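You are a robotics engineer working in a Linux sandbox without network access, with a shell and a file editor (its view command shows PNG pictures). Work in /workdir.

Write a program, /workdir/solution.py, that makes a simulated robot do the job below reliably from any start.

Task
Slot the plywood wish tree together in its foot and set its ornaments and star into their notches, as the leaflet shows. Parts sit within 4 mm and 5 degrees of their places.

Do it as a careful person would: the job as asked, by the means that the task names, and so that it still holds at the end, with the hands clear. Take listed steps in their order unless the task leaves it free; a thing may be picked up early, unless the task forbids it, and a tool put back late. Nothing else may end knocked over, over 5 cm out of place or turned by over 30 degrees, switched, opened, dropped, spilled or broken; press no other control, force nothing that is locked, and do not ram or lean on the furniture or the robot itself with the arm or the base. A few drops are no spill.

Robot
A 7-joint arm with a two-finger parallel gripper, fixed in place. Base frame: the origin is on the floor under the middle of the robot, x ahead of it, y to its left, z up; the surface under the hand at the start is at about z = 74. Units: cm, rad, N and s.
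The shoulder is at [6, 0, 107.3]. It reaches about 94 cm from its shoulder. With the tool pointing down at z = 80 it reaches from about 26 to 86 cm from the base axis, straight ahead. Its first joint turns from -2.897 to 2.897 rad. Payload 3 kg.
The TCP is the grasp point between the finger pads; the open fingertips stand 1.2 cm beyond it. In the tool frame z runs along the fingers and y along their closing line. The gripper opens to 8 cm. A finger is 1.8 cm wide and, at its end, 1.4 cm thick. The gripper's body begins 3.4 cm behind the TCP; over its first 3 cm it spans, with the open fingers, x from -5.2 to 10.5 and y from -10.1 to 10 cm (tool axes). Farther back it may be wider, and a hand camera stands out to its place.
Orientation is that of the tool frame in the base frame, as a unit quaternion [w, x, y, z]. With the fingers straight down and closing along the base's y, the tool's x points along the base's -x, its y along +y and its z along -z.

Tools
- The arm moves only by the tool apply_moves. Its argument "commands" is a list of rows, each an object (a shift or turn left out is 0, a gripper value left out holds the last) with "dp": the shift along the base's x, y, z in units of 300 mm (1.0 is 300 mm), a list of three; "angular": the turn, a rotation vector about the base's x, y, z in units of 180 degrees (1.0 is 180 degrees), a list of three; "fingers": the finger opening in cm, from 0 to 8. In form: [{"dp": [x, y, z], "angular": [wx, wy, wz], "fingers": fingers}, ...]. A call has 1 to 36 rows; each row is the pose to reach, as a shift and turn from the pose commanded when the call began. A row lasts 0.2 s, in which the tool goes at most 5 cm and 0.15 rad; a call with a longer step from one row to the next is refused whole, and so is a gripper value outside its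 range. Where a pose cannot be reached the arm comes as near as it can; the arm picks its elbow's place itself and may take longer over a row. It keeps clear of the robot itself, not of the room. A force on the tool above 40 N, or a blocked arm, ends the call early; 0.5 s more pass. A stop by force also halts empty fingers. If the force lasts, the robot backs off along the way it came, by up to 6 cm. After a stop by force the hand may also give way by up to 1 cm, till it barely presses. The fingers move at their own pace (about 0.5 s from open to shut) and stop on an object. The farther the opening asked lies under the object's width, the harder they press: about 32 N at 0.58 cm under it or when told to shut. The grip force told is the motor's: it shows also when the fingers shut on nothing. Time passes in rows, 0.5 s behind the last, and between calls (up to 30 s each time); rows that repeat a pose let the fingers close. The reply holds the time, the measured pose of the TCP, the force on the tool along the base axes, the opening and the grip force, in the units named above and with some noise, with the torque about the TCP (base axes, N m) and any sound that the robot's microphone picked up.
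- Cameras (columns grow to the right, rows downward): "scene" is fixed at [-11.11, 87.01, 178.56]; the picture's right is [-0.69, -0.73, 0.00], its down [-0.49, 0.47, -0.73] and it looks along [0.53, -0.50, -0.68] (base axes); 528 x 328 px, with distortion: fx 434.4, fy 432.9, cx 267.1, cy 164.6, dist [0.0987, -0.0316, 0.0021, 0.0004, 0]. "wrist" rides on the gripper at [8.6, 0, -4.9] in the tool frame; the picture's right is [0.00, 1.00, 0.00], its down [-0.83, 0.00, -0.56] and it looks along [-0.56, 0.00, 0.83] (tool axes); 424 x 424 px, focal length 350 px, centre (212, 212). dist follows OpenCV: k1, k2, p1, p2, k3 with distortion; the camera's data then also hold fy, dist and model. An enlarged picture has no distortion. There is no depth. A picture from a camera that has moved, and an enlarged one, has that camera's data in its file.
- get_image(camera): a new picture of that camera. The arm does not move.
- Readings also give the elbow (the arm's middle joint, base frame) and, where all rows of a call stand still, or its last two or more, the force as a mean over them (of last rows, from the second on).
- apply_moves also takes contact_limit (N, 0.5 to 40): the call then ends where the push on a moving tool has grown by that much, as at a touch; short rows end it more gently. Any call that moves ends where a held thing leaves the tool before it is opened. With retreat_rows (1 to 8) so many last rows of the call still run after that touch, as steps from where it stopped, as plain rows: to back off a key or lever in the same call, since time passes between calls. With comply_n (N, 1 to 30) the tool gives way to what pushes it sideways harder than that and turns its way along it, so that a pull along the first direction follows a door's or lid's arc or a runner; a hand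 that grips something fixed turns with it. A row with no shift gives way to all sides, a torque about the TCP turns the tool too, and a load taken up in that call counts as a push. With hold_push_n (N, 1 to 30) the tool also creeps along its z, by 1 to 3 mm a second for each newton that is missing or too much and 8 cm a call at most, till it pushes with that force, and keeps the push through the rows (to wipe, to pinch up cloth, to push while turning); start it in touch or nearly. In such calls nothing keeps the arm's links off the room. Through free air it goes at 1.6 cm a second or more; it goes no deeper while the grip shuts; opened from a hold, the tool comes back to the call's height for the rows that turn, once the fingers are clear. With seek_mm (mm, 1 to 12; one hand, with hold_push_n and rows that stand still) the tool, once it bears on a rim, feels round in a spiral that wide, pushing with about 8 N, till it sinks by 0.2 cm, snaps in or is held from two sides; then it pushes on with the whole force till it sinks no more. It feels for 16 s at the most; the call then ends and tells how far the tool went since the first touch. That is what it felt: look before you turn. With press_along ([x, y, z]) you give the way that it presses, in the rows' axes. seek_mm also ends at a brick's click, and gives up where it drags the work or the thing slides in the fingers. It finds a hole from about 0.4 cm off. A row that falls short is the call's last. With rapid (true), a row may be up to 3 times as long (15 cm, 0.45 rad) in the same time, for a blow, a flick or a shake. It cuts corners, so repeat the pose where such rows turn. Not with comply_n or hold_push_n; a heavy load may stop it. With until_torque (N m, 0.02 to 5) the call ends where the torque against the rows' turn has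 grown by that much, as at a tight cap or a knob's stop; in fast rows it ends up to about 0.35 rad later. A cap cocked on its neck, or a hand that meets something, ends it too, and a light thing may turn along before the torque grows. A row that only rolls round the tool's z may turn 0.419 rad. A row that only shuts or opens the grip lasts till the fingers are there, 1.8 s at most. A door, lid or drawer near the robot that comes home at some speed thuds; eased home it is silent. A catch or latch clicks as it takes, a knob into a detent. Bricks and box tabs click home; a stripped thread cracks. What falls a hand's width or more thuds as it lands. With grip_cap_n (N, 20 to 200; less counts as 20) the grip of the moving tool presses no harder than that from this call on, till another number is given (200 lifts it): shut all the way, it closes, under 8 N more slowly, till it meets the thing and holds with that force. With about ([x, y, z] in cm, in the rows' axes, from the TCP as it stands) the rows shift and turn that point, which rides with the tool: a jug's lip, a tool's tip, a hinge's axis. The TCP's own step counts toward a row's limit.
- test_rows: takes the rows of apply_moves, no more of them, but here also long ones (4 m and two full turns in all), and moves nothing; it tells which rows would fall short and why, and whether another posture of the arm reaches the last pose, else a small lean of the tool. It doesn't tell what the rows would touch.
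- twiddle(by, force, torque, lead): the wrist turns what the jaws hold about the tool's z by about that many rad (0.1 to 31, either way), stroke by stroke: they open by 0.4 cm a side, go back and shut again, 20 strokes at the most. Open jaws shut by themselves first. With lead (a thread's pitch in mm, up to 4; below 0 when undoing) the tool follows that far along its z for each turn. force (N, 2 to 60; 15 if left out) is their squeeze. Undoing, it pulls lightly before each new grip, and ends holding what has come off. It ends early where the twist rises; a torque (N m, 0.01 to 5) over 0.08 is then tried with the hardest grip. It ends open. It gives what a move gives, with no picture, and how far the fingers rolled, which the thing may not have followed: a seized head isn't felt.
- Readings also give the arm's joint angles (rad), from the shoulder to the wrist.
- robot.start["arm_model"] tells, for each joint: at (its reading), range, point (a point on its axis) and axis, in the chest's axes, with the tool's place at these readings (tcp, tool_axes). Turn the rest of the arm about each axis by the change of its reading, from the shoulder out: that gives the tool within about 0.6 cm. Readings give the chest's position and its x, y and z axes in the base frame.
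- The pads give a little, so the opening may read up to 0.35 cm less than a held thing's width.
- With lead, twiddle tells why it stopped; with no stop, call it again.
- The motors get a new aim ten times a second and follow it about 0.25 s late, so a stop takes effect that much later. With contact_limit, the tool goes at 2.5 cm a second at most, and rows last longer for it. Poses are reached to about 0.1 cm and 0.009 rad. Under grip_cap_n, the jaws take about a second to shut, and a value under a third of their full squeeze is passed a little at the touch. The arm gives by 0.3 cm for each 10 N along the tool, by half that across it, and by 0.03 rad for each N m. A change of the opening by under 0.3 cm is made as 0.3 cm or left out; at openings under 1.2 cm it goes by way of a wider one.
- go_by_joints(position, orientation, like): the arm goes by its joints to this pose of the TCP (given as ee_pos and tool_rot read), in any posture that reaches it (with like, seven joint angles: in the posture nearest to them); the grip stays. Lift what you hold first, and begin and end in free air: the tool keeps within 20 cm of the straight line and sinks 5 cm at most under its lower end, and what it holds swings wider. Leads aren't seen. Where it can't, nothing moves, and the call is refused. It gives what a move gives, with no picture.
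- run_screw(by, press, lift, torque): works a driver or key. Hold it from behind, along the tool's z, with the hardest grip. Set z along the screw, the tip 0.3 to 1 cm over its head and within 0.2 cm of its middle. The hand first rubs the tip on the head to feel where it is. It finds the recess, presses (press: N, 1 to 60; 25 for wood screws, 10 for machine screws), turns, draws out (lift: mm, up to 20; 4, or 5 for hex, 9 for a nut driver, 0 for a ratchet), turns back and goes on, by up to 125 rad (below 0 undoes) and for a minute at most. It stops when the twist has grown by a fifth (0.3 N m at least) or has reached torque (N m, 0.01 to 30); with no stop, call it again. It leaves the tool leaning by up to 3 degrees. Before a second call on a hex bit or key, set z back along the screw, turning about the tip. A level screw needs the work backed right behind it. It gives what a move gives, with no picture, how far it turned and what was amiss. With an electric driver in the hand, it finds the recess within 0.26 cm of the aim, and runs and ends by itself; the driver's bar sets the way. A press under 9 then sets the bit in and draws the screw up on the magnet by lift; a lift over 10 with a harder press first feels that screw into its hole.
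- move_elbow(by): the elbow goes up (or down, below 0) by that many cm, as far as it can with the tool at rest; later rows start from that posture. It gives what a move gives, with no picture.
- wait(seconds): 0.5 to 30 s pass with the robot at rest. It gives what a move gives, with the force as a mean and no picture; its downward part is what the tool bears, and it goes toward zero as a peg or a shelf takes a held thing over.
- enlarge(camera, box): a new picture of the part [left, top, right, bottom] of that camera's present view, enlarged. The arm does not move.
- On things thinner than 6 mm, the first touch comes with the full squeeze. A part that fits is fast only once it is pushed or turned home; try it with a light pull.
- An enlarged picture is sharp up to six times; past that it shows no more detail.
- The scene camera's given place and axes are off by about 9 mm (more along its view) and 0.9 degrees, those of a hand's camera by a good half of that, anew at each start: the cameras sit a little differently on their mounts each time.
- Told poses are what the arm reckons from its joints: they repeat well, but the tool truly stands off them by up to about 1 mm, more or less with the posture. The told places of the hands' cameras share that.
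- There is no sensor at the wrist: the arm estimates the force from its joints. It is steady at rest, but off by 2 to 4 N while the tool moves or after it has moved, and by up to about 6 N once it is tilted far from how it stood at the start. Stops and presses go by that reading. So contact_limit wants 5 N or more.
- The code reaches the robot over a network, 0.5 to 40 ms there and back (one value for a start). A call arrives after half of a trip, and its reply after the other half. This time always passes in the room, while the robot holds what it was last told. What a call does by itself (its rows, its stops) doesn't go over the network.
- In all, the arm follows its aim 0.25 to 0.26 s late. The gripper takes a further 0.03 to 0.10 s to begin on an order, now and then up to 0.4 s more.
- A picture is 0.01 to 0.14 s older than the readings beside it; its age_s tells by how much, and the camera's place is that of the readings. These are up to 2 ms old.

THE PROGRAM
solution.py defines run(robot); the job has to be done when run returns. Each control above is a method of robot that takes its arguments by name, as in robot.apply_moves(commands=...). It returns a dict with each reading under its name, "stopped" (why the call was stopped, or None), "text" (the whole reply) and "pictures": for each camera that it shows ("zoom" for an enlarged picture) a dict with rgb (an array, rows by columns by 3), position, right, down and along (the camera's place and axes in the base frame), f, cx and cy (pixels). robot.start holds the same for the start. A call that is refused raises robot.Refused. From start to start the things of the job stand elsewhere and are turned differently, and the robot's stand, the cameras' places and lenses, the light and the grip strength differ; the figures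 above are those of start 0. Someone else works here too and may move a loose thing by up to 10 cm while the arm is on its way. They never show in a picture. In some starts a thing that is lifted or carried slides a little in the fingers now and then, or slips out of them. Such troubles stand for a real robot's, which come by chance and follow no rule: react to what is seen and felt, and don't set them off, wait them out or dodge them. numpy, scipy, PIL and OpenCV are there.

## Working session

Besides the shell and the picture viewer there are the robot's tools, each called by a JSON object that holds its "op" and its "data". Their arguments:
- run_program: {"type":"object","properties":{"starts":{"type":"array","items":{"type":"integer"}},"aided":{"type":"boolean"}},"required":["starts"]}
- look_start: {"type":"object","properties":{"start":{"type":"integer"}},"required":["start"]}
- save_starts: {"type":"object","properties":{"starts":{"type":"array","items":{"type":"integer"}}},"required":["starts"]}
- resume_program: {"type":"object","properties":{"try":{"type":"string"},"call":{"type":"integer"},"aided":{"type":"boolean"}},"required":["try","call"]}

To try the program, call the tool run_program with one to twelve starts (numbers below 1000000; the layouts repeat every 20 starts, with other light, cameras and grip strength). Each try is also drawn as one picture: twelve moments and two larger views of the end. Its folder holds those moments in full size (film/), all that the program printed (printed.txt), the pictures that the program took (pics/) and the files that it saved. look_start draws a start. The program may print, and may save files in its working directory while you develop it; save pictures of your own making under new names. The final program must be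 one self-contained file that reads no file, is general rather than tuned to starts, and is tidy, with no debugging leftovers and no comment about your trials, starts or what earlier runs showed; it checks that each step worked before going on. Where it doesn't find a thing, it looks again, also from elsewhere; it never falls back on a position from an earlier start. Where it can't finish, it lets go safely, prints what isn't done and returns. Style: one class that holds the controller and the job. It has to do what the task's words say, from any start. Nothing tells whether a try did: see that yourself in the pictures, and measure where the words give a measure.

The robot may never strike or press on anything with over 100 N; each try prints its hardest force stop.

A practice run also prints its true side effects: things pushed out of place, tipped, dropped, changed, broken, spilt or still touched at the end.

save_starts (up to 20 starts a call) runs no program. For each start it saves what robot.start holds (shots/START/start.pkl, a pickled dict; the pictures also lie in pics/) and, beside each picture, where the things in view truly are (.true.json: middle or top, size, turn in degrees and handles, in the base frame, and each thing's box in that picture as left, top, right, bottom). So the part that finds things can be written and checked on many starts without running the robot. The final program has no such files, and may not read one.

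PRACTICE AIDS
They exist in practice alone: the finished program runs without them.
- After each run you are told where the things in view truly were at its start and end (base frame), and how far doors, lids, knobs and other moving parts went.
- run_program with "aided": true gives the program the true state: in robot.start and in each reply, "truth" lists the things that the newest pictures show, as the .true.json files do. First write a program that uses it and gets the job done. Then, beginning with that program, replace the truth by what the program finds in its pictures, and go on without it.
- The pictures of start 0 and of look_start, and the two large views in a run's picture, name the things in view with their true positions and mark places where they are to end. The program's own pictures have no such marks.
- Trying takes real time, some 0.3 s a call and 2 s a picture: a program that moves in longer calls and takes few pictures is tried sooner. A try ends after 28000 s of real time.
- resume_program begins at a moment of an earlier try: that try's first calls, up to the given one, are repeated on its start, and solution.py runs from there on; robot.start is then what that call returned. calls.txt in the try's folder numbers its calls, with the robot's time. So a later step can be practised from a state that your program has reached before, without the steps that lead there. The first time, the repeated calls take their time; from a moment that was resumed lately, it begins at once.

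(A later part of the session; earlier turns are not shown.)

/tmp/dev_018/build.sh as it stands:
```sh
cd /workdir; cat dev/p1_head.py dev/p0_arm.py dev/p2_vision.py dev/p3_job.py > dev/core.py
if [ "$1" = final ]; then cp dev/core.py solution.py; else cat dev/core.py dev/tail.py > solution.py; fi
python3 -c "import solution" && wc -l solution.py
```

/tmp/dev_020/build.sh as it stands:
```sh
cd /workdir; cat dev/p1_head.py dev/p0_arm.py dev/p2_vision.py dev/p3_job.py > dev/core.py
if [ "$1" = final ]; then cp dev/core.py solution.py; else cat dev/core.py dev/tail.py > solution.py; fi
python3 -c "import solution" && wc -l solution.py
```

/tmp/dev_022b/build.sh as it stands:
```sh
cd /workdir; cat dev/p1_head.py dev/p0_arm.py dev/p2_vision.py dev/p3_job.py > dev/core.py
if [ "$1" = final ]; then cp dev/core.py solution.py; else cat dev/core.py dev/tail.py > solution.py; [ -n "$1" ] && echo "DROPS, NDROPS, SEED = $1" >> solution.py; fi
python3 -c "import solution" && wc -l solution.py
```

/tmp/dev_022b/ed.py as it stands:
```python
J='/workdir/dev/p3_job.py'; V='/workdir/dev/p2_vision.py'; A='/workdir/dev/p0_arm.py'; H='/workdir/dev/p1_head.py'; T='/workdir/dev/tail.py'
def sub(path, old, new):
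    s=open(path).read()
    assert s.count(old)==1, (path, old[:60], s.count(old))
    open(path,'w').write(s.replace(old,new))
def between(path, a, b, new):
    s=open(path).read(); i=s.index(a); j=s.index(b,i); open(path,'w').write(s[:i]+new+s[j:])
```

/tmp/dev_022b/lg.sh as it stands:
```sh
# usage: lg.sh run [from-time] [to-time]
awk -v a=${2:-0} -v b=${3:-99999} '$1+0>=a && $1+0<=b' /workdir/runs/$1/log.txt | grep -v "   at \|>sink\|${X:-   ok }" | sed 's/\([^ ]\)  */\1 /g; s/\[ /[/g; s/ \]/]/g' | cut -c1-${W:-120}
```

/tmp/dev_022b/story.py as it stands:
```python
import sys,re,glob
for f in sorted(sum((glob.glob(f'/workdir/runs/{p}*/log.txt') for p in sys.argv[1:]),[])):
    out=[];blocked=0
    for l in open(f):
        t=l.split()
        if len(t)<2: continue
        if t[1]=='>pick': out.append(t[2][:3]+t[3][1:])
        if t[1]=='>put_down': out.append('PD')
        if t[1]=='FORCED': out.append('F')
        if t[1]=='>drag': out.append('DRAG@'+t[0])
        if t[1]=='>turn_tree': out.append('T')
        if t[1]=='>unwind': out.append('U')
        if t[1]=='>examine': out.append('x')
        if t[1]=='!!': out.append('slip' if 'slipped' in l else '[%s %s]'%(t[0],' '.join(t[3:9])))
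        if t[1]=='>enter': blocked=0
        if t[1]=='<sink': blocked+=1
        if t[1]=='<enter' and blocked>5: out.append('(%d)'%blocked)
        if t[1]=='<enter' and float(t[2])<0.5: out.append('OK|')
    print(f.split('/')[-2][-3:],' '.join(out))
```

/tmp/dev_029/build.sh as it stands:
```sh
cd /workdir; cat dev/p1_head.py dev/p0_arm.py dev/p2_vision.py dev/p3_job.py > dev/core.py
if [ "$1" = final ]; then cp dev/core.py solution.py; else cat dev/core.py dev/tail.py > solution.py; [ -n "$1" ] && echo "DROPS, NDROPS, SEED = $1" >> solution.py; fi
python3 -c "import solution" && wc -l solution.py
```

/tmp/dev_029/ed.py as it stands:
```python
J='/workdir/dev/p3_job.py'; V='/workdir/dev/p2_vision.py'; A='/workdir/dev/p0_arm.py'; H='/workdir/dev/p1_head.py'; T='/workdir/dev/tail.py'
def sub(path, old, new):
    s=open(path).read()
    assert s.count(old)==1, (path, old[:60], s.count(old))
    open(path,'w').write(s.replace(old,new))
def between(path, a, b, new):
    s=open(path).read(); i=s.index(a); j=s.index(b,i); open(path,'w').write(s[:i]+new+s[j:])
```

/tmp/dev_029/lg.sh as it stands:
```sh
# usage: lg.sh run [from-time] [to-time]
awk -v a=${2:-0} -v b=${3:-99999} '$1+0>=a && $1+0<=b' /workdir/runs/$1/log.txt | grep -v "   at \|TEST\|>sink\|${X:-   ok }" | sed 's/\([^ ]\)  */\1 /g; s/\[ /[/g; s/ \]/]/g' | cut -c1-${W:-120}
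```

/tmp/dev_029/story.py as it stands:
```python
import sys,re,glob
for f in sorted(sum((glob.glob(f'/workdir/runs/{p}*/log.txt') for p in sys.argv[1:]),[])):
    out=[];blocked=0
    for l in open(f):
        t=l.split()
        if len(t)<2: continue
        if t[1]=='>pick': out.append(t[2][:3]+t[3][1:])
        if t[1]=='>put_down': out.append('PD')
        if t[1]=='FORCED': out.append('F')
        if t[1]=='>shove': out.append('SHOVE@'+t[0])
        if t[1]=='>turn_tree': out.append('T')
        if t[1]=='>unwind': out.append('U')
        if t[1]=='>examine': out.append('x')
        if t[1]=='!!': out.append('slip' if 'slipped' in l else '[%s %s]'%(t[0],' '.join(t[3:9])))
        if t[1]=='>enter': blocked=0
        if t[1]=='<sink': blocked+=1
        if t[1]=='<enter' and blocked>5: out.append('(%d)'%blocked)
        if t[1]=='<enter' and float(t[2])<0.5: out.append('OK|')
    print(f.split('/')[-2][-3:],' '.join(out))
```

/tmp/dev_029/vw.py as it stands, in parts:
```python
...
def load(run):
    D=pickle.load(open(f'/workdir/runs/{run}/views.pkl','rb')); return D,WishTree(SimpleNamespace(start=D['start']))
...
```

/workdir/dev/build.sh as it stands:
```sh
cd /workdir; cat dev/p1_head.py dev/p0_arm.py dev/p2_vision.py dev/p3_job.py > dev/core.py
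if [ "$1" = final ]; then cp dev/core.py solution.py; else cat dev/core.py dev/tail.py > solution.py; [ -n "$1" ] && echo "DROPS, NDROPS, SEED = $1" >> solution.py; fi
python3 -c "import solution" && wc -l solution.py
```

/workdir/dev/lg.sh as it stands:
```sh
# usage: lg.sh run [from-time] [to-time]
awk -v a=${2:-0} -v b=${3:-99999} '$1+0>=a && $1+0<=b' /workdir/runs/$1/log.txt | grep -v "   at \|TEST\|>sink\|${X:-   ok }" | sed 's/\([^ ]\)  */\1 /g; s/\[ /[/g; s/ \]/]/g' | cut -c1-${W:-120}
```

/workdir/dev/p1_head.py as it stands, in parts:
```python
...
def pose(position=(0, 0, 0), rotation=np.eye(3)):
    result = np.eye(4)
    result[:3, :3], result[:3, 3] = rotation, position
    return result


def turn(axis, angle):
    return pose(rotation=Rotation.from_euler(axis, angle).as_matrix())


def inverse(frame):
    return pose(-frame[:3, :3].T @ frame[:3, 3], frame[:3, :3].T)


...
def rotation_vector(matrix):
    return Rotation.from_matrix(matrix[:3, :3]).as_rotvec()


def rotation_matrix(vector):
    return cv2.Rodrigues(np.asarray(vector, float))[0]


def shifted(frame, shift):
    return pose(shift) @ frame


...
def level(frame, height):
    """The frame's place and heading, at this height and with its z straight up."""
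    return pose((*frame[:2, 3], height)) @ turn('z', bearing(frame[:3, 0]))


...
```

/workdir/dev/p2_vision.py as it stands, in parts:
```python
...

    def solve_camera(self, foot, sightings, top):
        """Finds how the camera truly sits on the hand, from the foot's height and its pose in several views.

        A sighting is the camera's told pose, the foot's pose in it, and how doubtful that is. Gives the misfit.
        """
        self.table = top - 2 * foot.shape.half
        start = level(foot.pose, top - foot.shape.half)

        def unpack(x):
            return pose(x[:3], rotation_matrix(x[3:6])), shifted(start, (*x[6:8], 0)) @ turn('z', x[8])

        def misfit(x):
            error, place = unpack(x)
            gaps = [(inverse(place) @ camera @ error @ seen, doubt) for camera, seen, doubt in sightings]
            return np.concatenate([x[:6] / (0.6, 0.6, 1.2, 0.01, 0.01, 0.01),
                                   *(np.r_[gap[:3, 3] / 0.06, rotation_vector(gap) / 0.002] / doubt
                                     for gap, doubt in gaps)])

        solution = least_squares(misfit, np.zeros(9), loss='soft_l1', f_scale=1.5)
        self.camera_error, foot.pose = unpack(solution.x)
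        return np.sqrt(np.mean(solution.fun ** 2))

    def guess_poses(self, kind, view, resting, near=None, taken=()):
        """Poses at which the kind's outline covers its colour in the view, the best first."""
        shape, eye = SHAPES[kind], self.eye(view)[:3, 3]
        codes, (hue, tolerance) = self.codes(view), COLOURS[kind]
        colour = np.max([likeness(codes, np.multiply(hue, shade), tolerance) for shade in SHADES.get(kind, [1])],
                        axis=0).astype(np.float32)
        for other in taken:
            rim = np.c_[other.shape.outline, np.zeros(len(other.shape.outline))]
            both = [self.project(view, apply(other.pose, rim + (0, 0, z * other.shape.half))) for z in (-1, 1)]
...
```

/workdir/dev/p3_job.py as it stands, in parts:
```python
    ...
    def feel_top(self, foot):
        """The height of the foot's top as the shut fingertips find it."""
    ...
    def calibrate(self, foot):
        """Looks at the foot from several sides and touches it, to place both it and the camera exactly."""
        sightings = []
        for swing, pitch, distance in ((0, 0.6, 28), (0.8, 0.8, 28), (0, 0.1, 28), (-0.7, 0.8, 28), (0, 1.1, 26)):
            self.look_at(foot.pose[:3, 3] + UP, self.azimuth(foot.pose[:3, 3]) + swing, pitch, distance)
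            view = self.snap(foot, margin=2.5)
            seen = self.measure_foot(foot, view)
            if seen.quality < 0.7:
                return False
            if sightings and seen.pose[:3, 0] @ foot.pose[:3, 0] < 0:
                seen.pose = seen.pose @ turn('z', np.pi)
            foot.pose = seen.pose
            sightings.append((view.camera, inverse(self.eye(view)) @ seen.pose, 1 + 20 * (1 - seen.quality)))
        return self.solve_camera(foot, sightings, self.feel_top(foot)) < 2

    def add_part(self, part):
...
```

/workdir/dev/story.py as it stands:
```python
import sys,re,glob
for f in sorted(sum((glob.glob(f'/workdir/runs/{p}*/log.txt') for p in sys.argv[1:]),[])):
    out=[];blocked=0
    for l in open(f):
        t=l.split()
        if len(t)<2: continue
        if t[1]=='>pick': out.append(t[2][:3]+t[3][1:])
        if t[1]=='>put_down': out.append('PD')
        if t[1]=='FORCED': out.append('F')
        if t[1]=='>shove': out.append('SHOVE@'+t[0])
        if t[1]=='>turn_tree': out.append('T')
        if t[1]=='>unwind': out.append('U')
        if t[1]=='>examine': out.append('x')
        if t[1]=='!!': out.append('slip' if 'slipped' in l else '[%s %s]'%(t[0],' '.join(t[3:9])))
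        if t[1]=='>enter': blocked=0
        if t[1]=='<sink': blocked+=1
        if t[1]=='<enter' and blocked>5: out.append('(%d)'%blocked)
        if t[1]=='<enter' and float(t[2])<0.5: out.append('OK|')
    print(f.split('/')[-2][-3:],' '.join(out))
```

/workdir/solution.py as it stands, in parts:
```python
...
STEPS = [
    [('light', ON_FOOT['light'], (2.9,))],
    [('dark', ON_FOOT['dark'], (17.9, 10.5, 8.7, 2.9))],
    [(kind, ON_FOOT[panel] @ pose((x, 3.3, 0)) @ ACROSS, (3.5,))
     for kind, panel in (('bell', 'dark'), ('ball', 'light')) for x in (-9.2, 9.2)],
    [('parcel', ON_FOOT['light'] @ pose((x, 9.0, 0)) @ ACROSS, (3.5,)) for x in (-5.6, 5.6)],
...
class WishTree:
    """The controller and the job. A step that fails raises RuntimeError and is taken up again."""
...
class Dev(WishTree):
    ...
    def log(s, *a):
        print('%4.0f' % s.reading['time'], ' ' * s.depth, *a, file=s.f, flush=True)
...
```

{"op": "run_program", "data": {"starts": [138,139,140,141,142,143,144,145,146,150,151,152]}}

```text
start 138: the program ran to its end; ended at 768 s after 559 calls; force stops 0; side effects: none; picture: runs/034_start138/film.png
truly, at the start (base frame, cm): tree foot middle [69.5, 14.8, 75.3], turned -179.0 degrees; light green tree panel middle [73.6, 40.6, 83.1], turned -66.0 degrees; dark green tree panel middle [78.2, -7.6, 84.9], turned -76.0 degrees; ball ornament middle [51.1, 44.4, 76.9], turned -116.0 degrees; bell ornament middle [48.3, 38.5, 76.9], turned -116.0 degrees; parcel ornament middle [45.5, 32.5, 76.9], turned -116.0 degrees; parcel ornament middle [48.2, 17.5, 76.9], turned -78.0 degrees; star ornament middle [49.6, 11.0, 77.4], turned -78.0 degrees; ball ornament middle [50.9, 4.6, 76.9], turned -78.0 degrees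; bell ornament middle [52.2, -1.9, 76.9], turned -78.0 degrees; ornament holder middle [50.2, 7.8, 74.8], turned -78.0 degrees; ornament holder middle [48.3, 38.5, 74.8], turned -116.0 degrees
truly, at the end (base frame, cm): tree foot middle [69.6, 14.6, 75.3], turned -75.0 degrees; light green tree panel middle [69.7, 14.5, 83.3], turned 105.0 degrees; dark green tree panel middle [69.7, 14.6, 85.1], turned 15.0 degrees; ball ornament middle [67.2, 23.4, 80.5], turned -165.0 degrees; bell ornament middle [78.5, 17.0, 80.5], turned 105.0 degrees; parcel ornament middle [68.2, 20.0, 86.2], turned -165.0 degrees; parcel ornament middle [71.2, 9.1, 86.2], turned -165.0 degrees; star ornament middle [69.7, 14.5, 94.9], turned -75.0 degrees; ball ornament middle [72.1, 5.7, 80.5], turned -166.0 degrees; bell ornament middle [60.7, 12.2, 80.5], turned 105.0 degrees; ornament holder middle [50.2, 7.8, 74.8], turned -78.0 degrees
the tree is finished
filled li da be be ba ba pa pa st

start 139: the program ran to its end; ended at 870 s after 633 calls; force stops 0; side effects: none; picture: runs/034_start139/film.png
truly, at the start (base frame, cm): tree foot middle [71.7, 26.1, 75.3], turned 117.0 degrees; light green tree panel middle [72.2, 53.6, 83.1], turned -84.0 degrees; dark green tree panel middle [66.1, 4.0, 84.9], turned -92.0 degrees; ball ornament middle [63.4, 63.0, 76.9], turned -92.0 degrees; bell ornament middle [63.1, 56.4, 76.9], turned -92.0 degrees; parcel ornament middle [62.8, 49.8, 76.9], turned -92.0 degrees; parcel ornament middle [50.2, 22.4, 76.9], turned -86.0 degrees; star ornament middle [50.6, 15.8, 77.4], turned -86.0 degrees; ball ornament middle [51.0, 9.2, 76.9], turned -86.0 degrees; bell ornament middle [51.5, 2.6, 76.9], turned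 -86.0 degrees; ornament holder middle [50.8, 12.5, 74.8], turned -86.0 degrees; panel holder middle [66.1, 4.0, 75.2], turned -92.0 degrees
truly, at the end (base frame, cm): tree foot middle [71.9, 26.3, 75.3], turned 148.0 degrees; light green tree panel middle [71.9, 26.3, 83.3], turned -32.0 degrees; dark green tree panel middle [71.9, 26.4, 85.1], turned 58.0 degrees; ball ornament middle [79.6, 21.4, 80.5], turned 59.0 degrees; bell ornament middle [76.7, 34.2, 80.5], turned 148.0 degrees; parcel ornament middle [76.6, 23.4, 86.2], turned 57.0 degrees; parcel ornament middle [67.2, 29.3, 86.2], turned 58.0 degrees; star ornament middle [71.9, 26.3, 94.9], turned -32.0 degrees; ball ornament middle [64.2, 31.3, 80.5], turned 58.0 degrees; bell ornament middle [67.0, 18.5, 80.5], turned 148.0 degrees; ornament holder middle [50.8, 12.5, 74.8], turned -86.0 degrees
setback: the parcel slipped out of the fingers
the tree is finished
filled li da be be ba ba pa pa st

start 140: the program ran to its end; ended at 763 s after 512 calls; force stops 0; side effects: none; picture: runs/034_start140/film.png
truly, at the start (base frame, cm): tree foot middle [67.9, 20.8, 75.3], turned -4.0 degrees; light green tree panel middle [62.6, 51.1, 83.1], turned -70.0 degrees; dark green tree panel middle [64.0, -5.6, 84.9], turned -69.0 degrees; ball ornament middle [39.8, 40.1, 76.9], turned -52.0 degrees; bell ornament middle [43.9, 34.9, 76.9], turned -52.0 degrees; parcel ornament middle [48.0, 29.7, 76.9], turned -52.0 degrees; parcel ornament middle [52.8, 17.6, 76.9], turned -95.0 degrees; star ornament middle [52.2, 11.0, 77.4], turned -95.0 degrees; ball ornament middle [51.6, 4.5, 76.9], turned -95.0 degrees; bell ornament middle [50.9, -2.1, 76.9], turned -95.0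 degrees; ornament holder middle [51.9, 7.7, 74.8], turned -95.0 degrees; panel holder middle [64.0, -5.6, 75.2], turned -69.0 degrees; ornament holder middle [43.9, 34.9, 74.8], turned -52.0 degrees
truly, at the end (base frame, cm): tree foot middle [66.5, 21.1, 75.3], turned 127.0 degrees; light green tree panel middle [66.5, 21.1, 83.3], turned 127.0 degrees; dark green tree panel middle [66.5, 21.1, 85.2], turned 37.0 degrees; ball ornament middle [72.0, 13.8, 80.5], turned -143.0 degrees; bell ornament middle [73.8, 26.7, 80.5], turned -53.0 degrees; parcel ornament middle [63.1, 25.6, 86.2], turned 38.0 degrees; parcel ornament middle [69.9, 16.7, 86.2], turned 38.0 degrees; star ornament middle [66.5, 21.1, 94.9], turned -53.0 degrees; ball ornament middle [60.9, 28.4, 80.5], turned 38.0 degrees; bell ornament middle [59.2, 15.5, 80.5], turned 127.0 degrees; ornament holder middle [51.9, 7.7, 74.8], turned -96.0 degrees
the tree is finished
filled li da be be ba ba pa pa st

start 141: the program ran to its end; ended at 323 s after 271 calls; force stops 0; side effects: none; picture: runs/034_start141/film.png
truly, at the start (base frame, cm): tree foot middle [52.7, 23.5, 75.3], turned 82.0 degrees; light green tree panel middle [72.8, 51.0, 83.1], turned -116.0 degrees; dark green tree panel middle [65.9, 8.3, 84.9], turned -88.0 degrees; ball ornament middle [59.7, 56.3, 76.9], turned -94.0 degrees; bell ornament middle [59.3, 49.8, 76.9], turned -94.0 degrees; parcel ornament middle [58.9, 43.2, 76.9], turned -94.0 degrees; parcel ornament middle [55.1, 9.3, 76.9], turned -99.0 degrees; star ornament middle [54.1, 2.8, 77.4], turned -99.0 degrees; ball ornament middle [53.0, -3.8, 76.9], turned -99.0 degrees; bell ornament middle [52.0, -10.3, 76.9],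 turned -99.0 degrees; ornament holder middle [53.6, -0.5, 74.8], turned -99.0 degrees; panel holder middle [65.9, 8.3, 75.2], turned -88.0 degrees; ornament holder middle [59.3, 49.8, 74.8], turned -94.0 degrees
truly, at the end (base frame, cm): tree foot middle [52.7, 23.5, 75.3], turned 82.0 degrees; light green tree panel middle [72.8, 51.0, 83.1], turned -116.0 degrees; dark green tree panel middle [65.9, 8.3, 84.9], turned -88.0 degrees; ball ornament middle [59.7, 56.3, 76.9], turned -94.0 degrees; bell ornament middle [59.3, 49.8, 76.9], turned -94.0 degrees; parcel ornament middle [58.9, 43.2, 76.9], turned -94.0 degrees; parcel ornament middle [55.1, 9.3, 76.9], turned -99.0 degrees; star ornament middle [54.1, 2.8, 77.4], turned -99.0 degrees; ball ornament middle [53.0, -3.8, 76.9], turned -99.0 degrees; bell ornament middle [52.0, -10.3, 76.9], turned -99.0 degrees
setback: found no place to touch the foot
setback: found no place to touch the foot
setback: found no place to touch the foot
setback: found no place to touch the foot
setback: found no place to touch the foot
setback: found no place to touch the foot
setback: found no place to touch the foot
not done: light (not set), dark (not set), bell (not set), bell (not set), ball (not set), ball (not set), parcel (not set), parcel (not set), star (not set)
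filled -- -- -- -- -- -- -- -- --

start 142: the program ran to its end; ended at 784 s after 550 calls; force stops 0; side effects: none; picture: runs/034_start142/film.png
truly, at the start (base frame, cm): tree foot middle [71.5, 15.4, 75.3], turned 56.0 degrees; light green tree panel middle [68.4, 39.3, 83.1], turned -78.0 degrees; dark green tree panel middle [69.1, -4.6, 84.9], turned -128.0 degrees; ball ornament middle [50.9, 39.3, 76.9], turned -78.0 degrees; bell ornament middle [52.2, 32.8, 76.9], turned -78.0 degrees; parcel ornament middle [53.5, 26.3, 76.9], turned -78.0 degrees; parcel ornament middle [54.0, 12.5, 76.9], turned -89.0 degrees; star ornament middle [54.0, 5.9, 77.4], turned -89.0 degrees; ball ornament middle [54.1, -0.7, 76.9], turned -89.0 degrees; bell ornament middle [54.2, -7.3, 76.9], turned -89.0 degrees; ornament holder middle [54.1, 2.6, 74.8], turned -89.0 degrees; panel holder middle [69.1, -4.6, 75.2], turned -128.0 degrees; ornament holder middle [52.2, 32.8, 74.8], turned -78.0 degrees
truly, at the end (base frame, cm): tree foot middle [71.5, 15.7, 75.3], turned 71.0 degrees; light green tree panel middle [71.5, 15.8, 83.3], turned -109.0 degrees; dark green tree panel middle [71.5, 15.7, 85.2], turned -20.0 degrees; ball ornament middle [68.5, 7.1, 80.5], turned 161.0 degrees; bell ornament middle [62.8, 18.9, 80.5], turned 70.0 degrees; parcel ornament middle [73.3, 21.0, 86.2], turned -19.0 degrees; parcel ornament middle [69.7, 10.5, 86.2], turned 161.0 degrees; star ornament middle [71.5, 15.7, 94.9], turned -109.0 degrees; ball ornament middle [74.5, 24.4, 80.5], turned -19.0 degrees; bell ornament middle [80.1, 12.6, 80.5], turned -111.0 degrees
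the tree is finished
filled li da be be ba ba pa pa st

start 143: the program ran to its end; ended at 909 s after 621 calls; force stops 0; side effects: none; picture: runs/034_start143/film.png
truly, at the start (base frame, cm): tree foot middle [70.2, 11.6, 75.3], turned -179.0 degrees; light green tree panel middle [65.8, 37.7, 83.1], turned -87.0 degrees; dark green tree panel middle [66.6, -11.5, 84.9], turned -93.0 degrees; ball ornament middle [55.8, 47.7, 76.9], turned -120.0 degrees; bell ornament middle [52.5, 42.0, 76.9], turned -120.0 degrees; parcel ornament middle [49.2, 36.3, 76.9], turned -120.0 degrees; parcel ornament middle [53.1, 18.6, 76.9], turned -101.0 degrees; star ornament middle [51.8, 12.1, 77.4], turned -101.0 degrees; ball ornament middle [50.5, 5.7, 76.9], turned -101.0 degrees; bell ornament middle [49.2, -0.8, 76.9], turned -101.0 degrees; panel holder middle [66.6, -11.5, 75.2], turned -93.0 degrees; ornament holder middle [51.2, 8.9, 74.8], turned -101.0 degrees
truly, at the end (base frame, cm): tree foot middle [70.5, 12.0, 75.3], turned -88.0 degrees; light green tree panel middle [70.5, 12.0, 83.3], turned 92.0 degrees; dark green tree panel middle [70.6, 12.0, 85.1], turned 1.0 degrees; ball ornament middle [70.9, 2.8, 80.5], turned -178.0 degrees; bell ornament middle [79.8, 12.2, 80.5], turned -89.0 degrees; parcel ornament middle [70.3, 17.6, 86.2], turned -178.0 degrees; parcel ornament middle [70.7, 6.4, 86.2], turned -179.0 degrees; star ornament middle [70.6, 12.0, 94.9], turned -88.0 degrees; ball ornament middle [70.2, 21.2, 80.5], turned 2.0 degrees; bell ornament middle [61.4, 11.8, 80.5], turned 92.0 degrees; ornament holder middle [51.2, 8.9, 74.8], turned -101.0 degrees
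setback: the ball slipped out of the fingers
the tree is finished
filled li da be be ba ba pa pa st

start 144: the program ran to its end; ended at 864 s after 636 calls; force stops 0; side effects: none; picture: runs/034_start144/film.png
truly, at the start (base frame, cm): tree foot middle [42.1, 67.0, 75.3], turned 37.0 degrees; light green tree panel middle [29.0, 85.0, 83.1], turned -56.0 degrees; dark green tree panel middle [57.7, 44.8, 84.9], turned -50.0 degrees; ball ornament middle [12.9, 67.3, 76.9], turned -41.0 degrees; bell ornament middle [17.9, 63.0, 76.9], turned -41.0 degrees; parcel ornament middle [22.9, 58.7, 76.9], turned -41.0 degrees; parcel ornament middle [35.7, 42.9, 76.9], turned -64.0 degrees; star ornament middle [38.6, 37.0, 77.4], turned -64.0 degrees; ball ornament middle [41.5, 31.0, 76.9], turned -64.0 degrees; bell ornament middle [44.3, 25.1, 76.9], turned -64.0 degrees; ornament holder middle [40.0, 34.0, 74.8], turned -64.0 degrees
truly, at the end (base frame, cm): tree foot middle [42.3, 66.9, 75.3], turned 141.0 degrees; light green tree panel middle [42.3, 66.8, 83.3], turned 141.0 degrees; dark green tree panel middle [42.3, 66.8, 85.2], turned 51.0 degrees; ball ornament middle [49.5, 61.1, 80.5], turned 51.0 degrees; bell ornament middle [48.2, 74.0, 80.5], turned 140.0 degrees; parcel ornament middle [46.7, 63.3, 86.2], turned -129.0 degrees; parcel ornament middle [38.0, 70.4, 86.2], turned 51.0 degrees; star ornament middle [42.4, 66.8, 94.9], turned -39.0 degrees; ball ornament middle [35.2, 72.6, 80.5], turned 50.0 degrees; bell ornament middle [36.4, 59.8, 80.6], turned 141.0 degrees
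the tree is finished
filled li da be be ba ba pa pa st

start 145: the program ran to its end; ended at 726 s after 538 calls; force stops 0; side effects: none; picture: runs/034_start145/film.png
truly, at the start (base frame, cm): tree foot middle [71.7, 12.2, 75.3], turned 150.0 degrees; light green tree panel middle [72.1, 40.8, 83.1], turned -101.0 degrees; dark green tree panel middle [69.9, -17.5, 84.9], turned -124.0 degrees; ball ornament middle [51.1, 36.4, 76.9], turned -97.0 degrees; bell ornament middle [50.3, 29.9, 76.9], turned -97.0 degrees; parcel ornament middle [49.4, 23.4, 76.9], turned -97.0 degrees; parcel ornament middle [51.5, 11.8, 76.9], turned -88.0 degrees; star ornament middle [51.7, 5.2, 77.4], turned -88.0 degrees; ball ornament middle [51.9, -1.4, 76.9], turned -88.0 degrees; bell ornament middle [52.2, -8.0, 76.9], turned -88.0 degrees; ornament holder middle [50.3, 29.9, 74.8], turned -97.0 degrees; ornament holder middle [51.8, 1.9, 74.8], turned -88.0 degrees; panel holder middle [72.1, 40.8, 75.2], turned -101.0 degrees
truly, at the end (base frame, cm): tree foot middle [71.9, 12.5, 75.3], turned -40.0 degrees; light green tree panel middle [71.9, 12.5, 83.3], turned 140.0 degrees; dark green tree panel middle [71.9, 12.5, 85.1], turned 50.0 degrees; ball ornament middle [79.0, 6.7, 80.5], turned 50.0 degrees; bell ornament middle [78.0, 19.5, 80.5], turned -40.0 degrees; parcel ornament middle [67.6, 16.1, 86.2], turned 50.0 degrees; parcel ornament middle [76.2, 8.9, 86.2], turned -130.0 degrees; star ornament middle [72.0, 12.5, 94.9], turned -40.0 degrees; ball ornament middle [64.8, 18.4, 80.5], turned 50.0 degrees; bell ornament middle [65.9, 5.5, 80.5], turned 140.0 degrees; ornament holder middle [51.8, 1.9, 74.8], turned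 -88.0 degrees
the tree is finished
filled li da be be ba ba pa pa st

start 146: the program ran to its end; ended at 798 s after 566 calls; force stops 0; side effects: none; picture: runs/034_start146/film.png
truly, at the start (base frame, cm): tree foot middle [50.4, 25.8, 75.3], turned -174.0 degrees; light green tree panel middle [66.3, 49.3, 83.1], turned -107.0 degrees; dark green tree panel middle [63.9, 4.2, 84.9], turned -75.0 degrees; ball ornament middle [54.9, 52.7, 76.9], turned -98.0 degrees; bell ornament middle [53.9, 46.2, 76.9], turned -98.0 degrees; parcel ornament middle [52.9, 39.7, 76.9], turned -98.0 degrees; parcel ornament middle [47.8, 10.3, 76.9], turned -94.0 degrees; star ornament middle [47.3, 3.7, 77.4], turned -94.0 degrees; ball ornament middle [46.8, -2.8, 76.9], turned -94.0 degrees; bell ornament middle [46.3, -9.4, 76.9], turned -94.0 degrees; ornament holder middle [47.1, 0.4, 74.8], turned -94.0 degrees; panel holder middle [63.9, 4.2, 75.2], turned -75.0 degrees
truly, at the end (base frame, cm): tree foot middle [50.5, 25.2, 75.3], turned 138.0 degrees; light green tree panel middle [50.5, 25.2, 83.3], turned -42.0 degrees; dark green tree panel middle [50.6, 25.2, 85.1], turned -132.0 degrees; ball ornament middle [57.3, 19.0, 80.5], turned 48.0 degrees; bell ornament middle [44.4, 18.3, 80.5], turned -42.0 degrees; parcel ornament middle [46.4, 29.0, 86.2], turned -132.0 degrees; parcel ornament middle [54.7, 21.4, 86.2], turned -132.0 degrees; star ornament middle [50.5, 25.2, 94.9], turned -42.0 degrees; ball ornament middle [43.8, 31.4, 80.5], turned 48.0 degrees; bell ornament middle [56.7, 32.1, 80.5], turned -42.0 degrees
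the tree is finished
filled li da be be ba ba pa pa st

start 150: the program ran to its end; ended at 697 s after 514 calls; force stops 0; side effects: none; picture: runs/034_start150/film.png
truly, at the start (base frame, cm): tree foot middle [48.3, 61.7, 75.3], turned -42.0 degrees; light green tree panel middle [31.2, 82.0, 83.1], turned -35.0 degrees; dark green tree panel middle [63.9, 42.9, 84.9], turned -9.0 degrees; ball ornament middle [12.3, 66.0, 76.9], turned -24.0 degrees; bell ornament middle [18.4, 63.3, 76.9], turned -24.0 degrees; parcel ornament middle [24.4, 60.6, 76.9], turned -24.0 degrees; parcel ornament middle [36.5, 42.2, 76.9], turned -24.0 degrees; star ornament middle [42.5, 39.5, 77.4], turned -24.0 degrees; ball ornament middle [48.5, 36.7, 76.9], turned -24.0 degrees; bell ornament middle [54.5, 34.0, 76.9], turned -24.0 degrees; ornament holder middle [45.5, 38.1, 74.8], turned -24.0 degrees; ornament holder middle [18.4, 63.3, 74.8], turned -24.0 degrees
truly, at the end (base frame, cm): tree foot middle [48.5, 61.8, 75.3], turned 164.0 degrees; light green tree panel middle [48.5, 61.8, 83.3], turned 164.0 degrees; dark green tree panel middle [48.5, 61.9, 85.1], turned -105.0 degrees; ball ornament middle [39.6, 64.4, 80.5], turned -107.0 degrees; bell ornament middle [50.9, 70.8, 80.5], turned 165.0 degrees; parcel ornament middle [53.8, 60.3, 86.2], turned -106.0 degrees; parcel ornament middle [43.1, 63.4, 86.2], turned 74.0 degrees; star ornament middle [48.5, 61.9, 94.9], turned -15.0 degrees; ball ornament middle [57.3, 59.2, 80.5], turned 73.0 degrees; bell ornament middle [46.1, 53.0, 80.5], turned -15.0 degrees
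the tree is finished
filled li da be be ba ba pa pa st

start 151: the program ran to its end; ended at 864 s after 613 calls; force stops 0; side effects: none; picture: runs/034_start151/film.png
truly, at the start (base frame, cm): tree foot middle [50.6, 44.8, 75.3], turned 168.0 degrees; light green tree panel middle [62.0, 64.7, 83.1], turned -88.0 degrees; dark green tree panel middle [78.4, 19.0, 84.9], turned -87.0 degrees; ball ornament middle [51.8, 70.5, 76.9], turned -118.0 degrees; bell ornament middle [48.7, 64.7, 76.9], turned -118.0 degrees; parcel ornament middle [45.5, 58.9, 76.9], turned -118.0 degrees; parcel ornament middle [63.6, 31.0, 76.9], turned -117.0 degrees; star ornament middle [60.7, 25.1, 77.4], turned -117.0 degrees; ball ornament middle [57.7, 19.2, 76.9], turned -117.0 degrees; bell ornament middle [54.7, 13.3, 76.9], turned -117.0 degrees
truly, at the end (base frame, cm): tree foot middle [50.7, 45.0, 75.3], turned 54.0 degrees; light green tree panel middle [50.7, 45.0, 83.3], turned -126.0 degrees; dark green tree panel middle [50.7, 45.0, 85.1], turned 143.0 degrees; ball ornament middle [45.3, 37.6, 80.5], turned -36.0 degrees; bell ornament middle [43.3, 50.5, 80.5], turned 54.0 degrees; parcel ornament middle [47.4, 40.5, 86.2], turned -36.0 degrees; parcel ornament middle [53.9, 49.6, 86.2], turned -36.0 degrees; star ornament middle [50.7, 45.0, 94.9], turned 54.0 degrees; ball ornament middle [56.0, 52.5, 80.5], turned 144.0 degrees; bell ornament middle [58.1, 39.5, 80.5], turned 53.0 degrees
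setback: the fingers did not close on the ball as they should
setback: the bell slipped out of the fingers
the tree is finished
filled li da be be ba ba pa pa st

start 152: the program ran to its end; ended at 898 s after 641 calls; force stops 0; side effects: none; picture: runs/034_start152/film.png
truly, at the start (base frame, cm): tree foot middle [43.9, 67.3, 75.3], turned 10.0 degrees; light green tree panel middle [25.2, 85.3, 83.1], turned -20.0 degrees; dark green tree panel middle [54.9, 48.0, 84.9], turned -66.0 degrees; ball ornament middle [20.8, 65.5, 76.9], turned -33.0 degrees; bell ornament middle [26.3, 61.9, 76.9], turned -33.0 degrees; parcel ornament middle [31.8, 58.3, 76.9], turned -33.0 degrees; parcel ornament middle [42.0, 44.8, 76.9], turned -64.0 degrees; star ornament middle [44.9, 38.9, 77.4], turned -64.0 degrees; ball ornament middle [47.8, 32.9, 76.9], turned -64.0 degrees; bell ornament middle [50.8, 27.0, 76.9], turned -64.0 degrees; ornament holder middle [26.3, 61.9, 74.8], turned -33.0 degrees
truly, at the end (base frame, cm): tree foot middle [47.7, 67.3, 75.3], turned 52.0 degrees; light green tree panel middle [47.6, 67.2, 83.3], turned 53.0 degrees; dark green tree panel middle [47.6, 67.2, 85.2], turned -38.0 degrees; ball ornament middle [42.1, 59.8, 80.5], turned -37.0 degrees; bell ornament middle [54.9, 61.6, 80.5], turned 52.0 degrees; parcel ornament middle [44.2, 62.7, 86.2], turned 143.0 degrees; parcel ornament middle [51.0, 71.6, 86.2], turned -37.0 degrees; star ornament middle [47.6, 67.2, 94.9], turned 53.0 degrees; ball ornament middle [53.2, 74.5, 80.5], turned -37.0 degrees; bell ornament middle [40.3, 72.9, 80.5], turned 52.0 degrees
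the tree is finished
filled li da be be ba ba pa pa st
```

```bash
cd /workdir && python3 dev/story.py 034 | cut -c1-300; X=zzz W=130 sh dev/lg.sh 034_start141 0 100 | head -50
```

```text
138 lig7.5/10 (7) OK| U dar2.2/-0 OK| bel0.8/18 OK| T bel0.8/18 OK| bal1.0/18 OK| T bal1.0/18 OK| par3.4/18 U OK| par3.4/25 OK| sta5.7/-0 OK|
139 lig7.5/20 OK| dar2.2/-0 OK| bal4.2/36 OK| bal1.0/18 OK| T bel0.8/18 OK| bel0.8/18 OK| par3.4/25 slip x x par3.4/18 OK| T par3.4/25 OK| sta5.7/-0 OK|
140 lig7.5/10 OK| dar2.2/-0 OK| bel0.8/18 OK| T bel0.8/18 OK| bal1.0/18 OK| T bal1.0/18 OK| par3.4/25 OK| par3.4/25 OK| sta5.7/-0 OK|
141 [44 found no place to touch the] [88 found no place to touch the] U [139 found no place to touch the] [184 found no place to touch the] U [234 found no place to touch the] [276 found no place to touch the] [320 found no place to touch the]
142 lig7.5/10 OK| dar2.2/-0 OK| bel0.8/18 OK| bel0.8/18 OK| bal1.0/18 OK| T bal1.0/18 OK| par3.4/25 OK| T par3.4/18 OK| sta5.7/-0 U OK|
143 lig7.5/10 OK| dar2.2/-0 OK| bel0.8/18 OK| T bel0.8/18 OK| bal1.0/18 OK| T U bal1.0/18 slip x bal1.0/18 OK| par3.4/25 OK| T T par3.4/18 OK| sta5.7/-0 OK|
144 lig7.5/36 (9) OK| U dar2.2/10 OK| bel0.8/18 OK| bal1.0/18 OK| T bel0.8/18 OK| bal1.0/18 OK| par3.4/25 OK| T par3.4/25 OK| sta5.7/-0 OK|
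145 lig7.5/10 OK| dar2.2/-0 OK| bel0.8/18 OK| bal1.0/18 OK| T bel0.8/18 OK| bal1.0/18 OK| par3.4/25 OK| T par3.4/25 OK| sta5.7/-0 OK|
146 lig7.5/10 OK| dar2.2/-0 OK| bel0.8/18 OK| bal4.2/36 OK| U T bel0.8/18 OK| U bal1.0/18 OK| U par3.4/18 OK| T T par3.4/18 OK| sta5.7/-0 OK|
150 lig7.5/20 OK| dar2.2/-0 OK| bel0.8/18 OK| bal1.0/18 OK| T bel0.8/18 OK| bal1.0/18 OK| par3.4/25 OK| T par3.4/25 OK| sta5.7/-0 OK|
151 U lig7.5/28 OK| dar2.2/-0 OK| bel0.8/18 OK| bal1.0/18 OK| bal1.0/18 [348 the fingers did not close on] x bal1.0/18 OK| T bel0.8/18 slip x bel0.8/18 OK| U par3.4/25 OK| T par3.4/18 OK| U sta5.7/10 OK|
152 lig7.5/28 (11) OK| dar2.2/10 U OK| bel0.8/18 OK| bal1.0/18 OK| T bel0.8/18 OK| bal1.0/18 OK| par3.4/25 OK| T T T par3.4/18 OK| sta5.7/-0 OK|
   0 >survey
   5 detect foot v0 0.98 [52.28 23.78 74.31]
  20 detect leaflet v1 0.94 [90.32 15.49 86.28]
  20 detect leaflet v5 0.97 [90.52 15.96 86.41]
  20 detect light v1 0.55 [71.49 49.98 74.53]
  20 detect light v3 0.51 [71.34 50.39 74.25]
  20 detect dark v1 0.80 [65.98 8.58 73.2]
  20 detect dark v5 0.78 [66.29 8.77 73.25]
  20 >calibrate foot
  26 fit foot v7 0.97 [52.53 23.78 74.08] d0.35 r0.2
  26 ok foot v7 0.97 [52.53 23.78 74.08] d0.00 r0.0
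  26 fit foot v7 0.89 [52.53 23.78 74.07] d0.35 r0.2
  26 ok foot v7 0.89 [52.53 23.78 74.07] d0.00 r0.0
  30 ok foot v8 1.00 [52.36 23.88 74.08] d0.20 r0.1
  30 ok foot v8 1.00 [52.36 23.88 74.08] d0.00 r0.0
  30 ok foot v8 0.91 [52.36 23.88 74.08] d0.20 r0.1
  30 ok foot v8 0.91 [52.36 23.88 74.08] d0.00 r0.0
  35 fit foot v9 0.99 [52.07 23.6 74.11] d0.41 r0.1
  35 ok foot v9 0.99 [52.07 23.6 74.11] d0.00 r0.0
  35 fit foot v9 0.90 [52.07 23.6 74.12] d0.41 r0.1
  35 ok foot v9 0.90 [52.07 23.6 74.12] d0.00 r0.0
  40 fit foot v10 0.98 [53.08 23.64 74.05] d1.02 r0.2
  40 ok foot v10 0.98 [53.08 23.64 74.05] d0.00 r0.0
  40 fit foot v10 0.90 [53.08 23.64 74.05] d1.02 r0.2
  40 ok foot v10 0.90 [53.08 23.64 74.05] d0.00 r0.0
  44 fit foot v11 0.98 [52.67 23.85 74.07] d0.46 r0.1
  44 ok foot v11 0.98 [52.67 23.85 74.07] d0.00 r0.0
  44 fit foot v11 0.89 [52.67 23.85 74.06] d0.46 r0.1
  44 ok foot v11 0.89 [52.67 23.85 74.06] d0.00 r0.0
  44 >feel_top foot
  44 !! feel_top found no place to touch the foot
  44 >survey
  49 detect foot v12 0.97 [52.4 23.77 74.35]
  64 detect leaflet v13 0.94 [90.31 15.49 86.32]
  64 detect leaflet v17 0.97 [90.52 15.95 86.37]
  64 detect light v13 0.54 [71.43 49.94 74.61]
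  64 detect light v15 0.52 [71.38 50.42 74.19]
  64 detect dark v13 0.78 [66.03 8.58 73.18]
  64 detect dark v17 0.78 [66.24 8.73 73.28]
  64 >calibrate foot
  70 fit foot v19 0.98 [52.52 23.77 74.05] d0.32 r0.4
  70 ok foot v19 0.98 [52.52 23.77 74.05] d0.00 r0.0
  70 fit foot v19 0.89 [52.52 23.77 74.06] d0.32 r0.4
  70 ok foot v19 0.89 [52.52 23.77 74.06] d0.00 r0.0
  74 ok foot v20 1.00 [52.36 23.88 74.1] d0.20 r0.1
  74 ok foot v20 1.00 [52.36 23.88 74.1] d0.00 r0.0
  74 ok foot v20 0.91 [52.36 23.88 74.1] d0.20 r0.1
  74 ok foot v20 0.91 [52.36 23.88 74.1] d0.00 r0.0
  79 fit foot v21 0.99 [52.11 23.61 74.11] d0.37 r0.2
  79 ok foot v21 0.99 [52.11 23.61 74.11] d0.00 r0.0
```

```bash
cd /workdir && cat > /tmp/e.py <<'E'
from ed import *
between(V,"    def solve_camera(","    def guess_poses(",'''    def solve_camera(self, foot, sightings, top, play):
        """Finds how the camera truly sits on the hand, and the table's height; gives the misfit.

        A sighting is the camera's told pose, the foot's pose in it, and how doubtful that is. The foot's
        top is known to lie at the height `top`, give or take `play`.
        """
        start = level(foot.pose, top - foot.shape.half)

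        def unpack(x):
            return pose(x[:3], rotation_matrix(x[3:6])), shifted(start, x[6:9]) @ turn('z', x[9])

        def misfit(x):
            error, place = unpack(x)
            gaps = [(inverse(place) @ camera @ error @ seen, doubt) for camera, seen, doubt in sightings]
            return np.concatenate([x[:6] / (0.6, 0.6, 1.2, 0.01, 0.01, 0.01), [x[8] / play],
                                   *(np.r_[gap[:3, 3] / 0.06, rotation_vector(gap) / 0.002] / doubt
                                     for gap, doubt in gaps)])

        solution = least_squares(misfit, np.zeros(10), loss='soft_l1', f_scale=1.5)
        self.camera_error, foot.pose = unpack(solution.x)
        self.table = foot.pose[2, 3] - foot.shape.half
        return np.sqrt(np.mean(solution.fun ** 2))

''')
sub(J,"""        return self.solve_camera(foot, sightings, self.feel_top(foot)) < 2
""","""        return (self.solve_camera(foot, sightings, self.table + 2 * foot.shape.half, 1.0) < 2
                and self.solve_camera(foot, sightings, self.feel_top(foot), 0.005) < 2)
""")
E
PYTHONPATH=dev python3 /tmp/e.py && sh dev/build.sh && python3 - <<'E'
import pickle,glob,numpy as np
from scipy.spatial.transform import Rotation as R
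np.set_printoptions(precision=2,suppress=True,linewidth=200)
seen={}
for f in sorted(glob.glob('/workdir/runs/0[123][0-9]_start*/views.pkl'))[::-1]:
    n=f.split('start')[1].split('/')[0]
    if n in seen: continue
    try: e=pickle.load(open(f,'rb'))['views'][-1]; seen[n]=np.r_[e['err'][:3,3],np.degrees(R.from_matrix(e['err'][:3,:3]).as_rotvec()),e['table']]
    except Exception: pass
a=np.array(list(seen.values())); print(len(a)); print(a.min(0),a.max(0),a.std(0),sep='\n'); print(np.sort(a[:,2]))
E
grep -h "<solve_camera" runs/034*/log.txt | awk '{printf "%s ",$3}'
```

```text
1871 solution.py
53
[-0.63 -0.42 -1.19 -0.48 -0.38 -1.04 73.85]
[ 0.76  0.94  1.29  0.6   0.76  0.61 74.11]
[0.31 0.3  0.61 0.24 0.26 0.35 0.07]
[-1.19 -1.05 -0.96 -0.95 -0.9  -0.83 -0.72 -0.69 -0.58 -0.58 -0.49 -0.47 -0.47 -0.45 -0.45 -0.37 -0.37 -0.35 -0.34 -0.28 -0.25 -0.23 -0.19 -0.18 -0.17 -0.16 -0.14 -0.09 -0.06 -0.05 -0.04  0.    0.05
  0.06  0.06  0.14  0.15  0.25  0.26  0.37  0.4   0.44  0.52  0.6   0.62  0.76  0.89  0.93  1.05  1.05  1.06  1.15  1.29]
0.43 0.49 0.46 0.45 0.65 0.44 0.36 0.49 0.6 0.82 0.35 
```

```bash
cd /workdir && sh dev/build.sh && cat >> solution.py <<'E'
STEPS[:] = STEPS[:1]
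_cp = WishTree.camera_pose
def camera_pose(s, pic):
    if not hasattr(s, 'extra'):
        g = np.random.default_rng(int(pic['rgb'].sum())); s.extra = pose((*g.normal(size=2) * 0.5, g.choice([-1.6, 1.6])), rotation_matrix(g.normal(size=3) * 0.008)); s.log('EXTRA', s.extra[:3, 3])
    return _cp(s, pic) @ s.extra
Dev.camera_pose = camera_pose
_fin = Dev.finish
def finish(s):
    print(sorted(t.kind[:2] for t in s.things), s.camera_error[:3, 3], round(s.table, 2)); _fin(s)
Dev.finish = finish
E
```

```text
1871 solution.py
```

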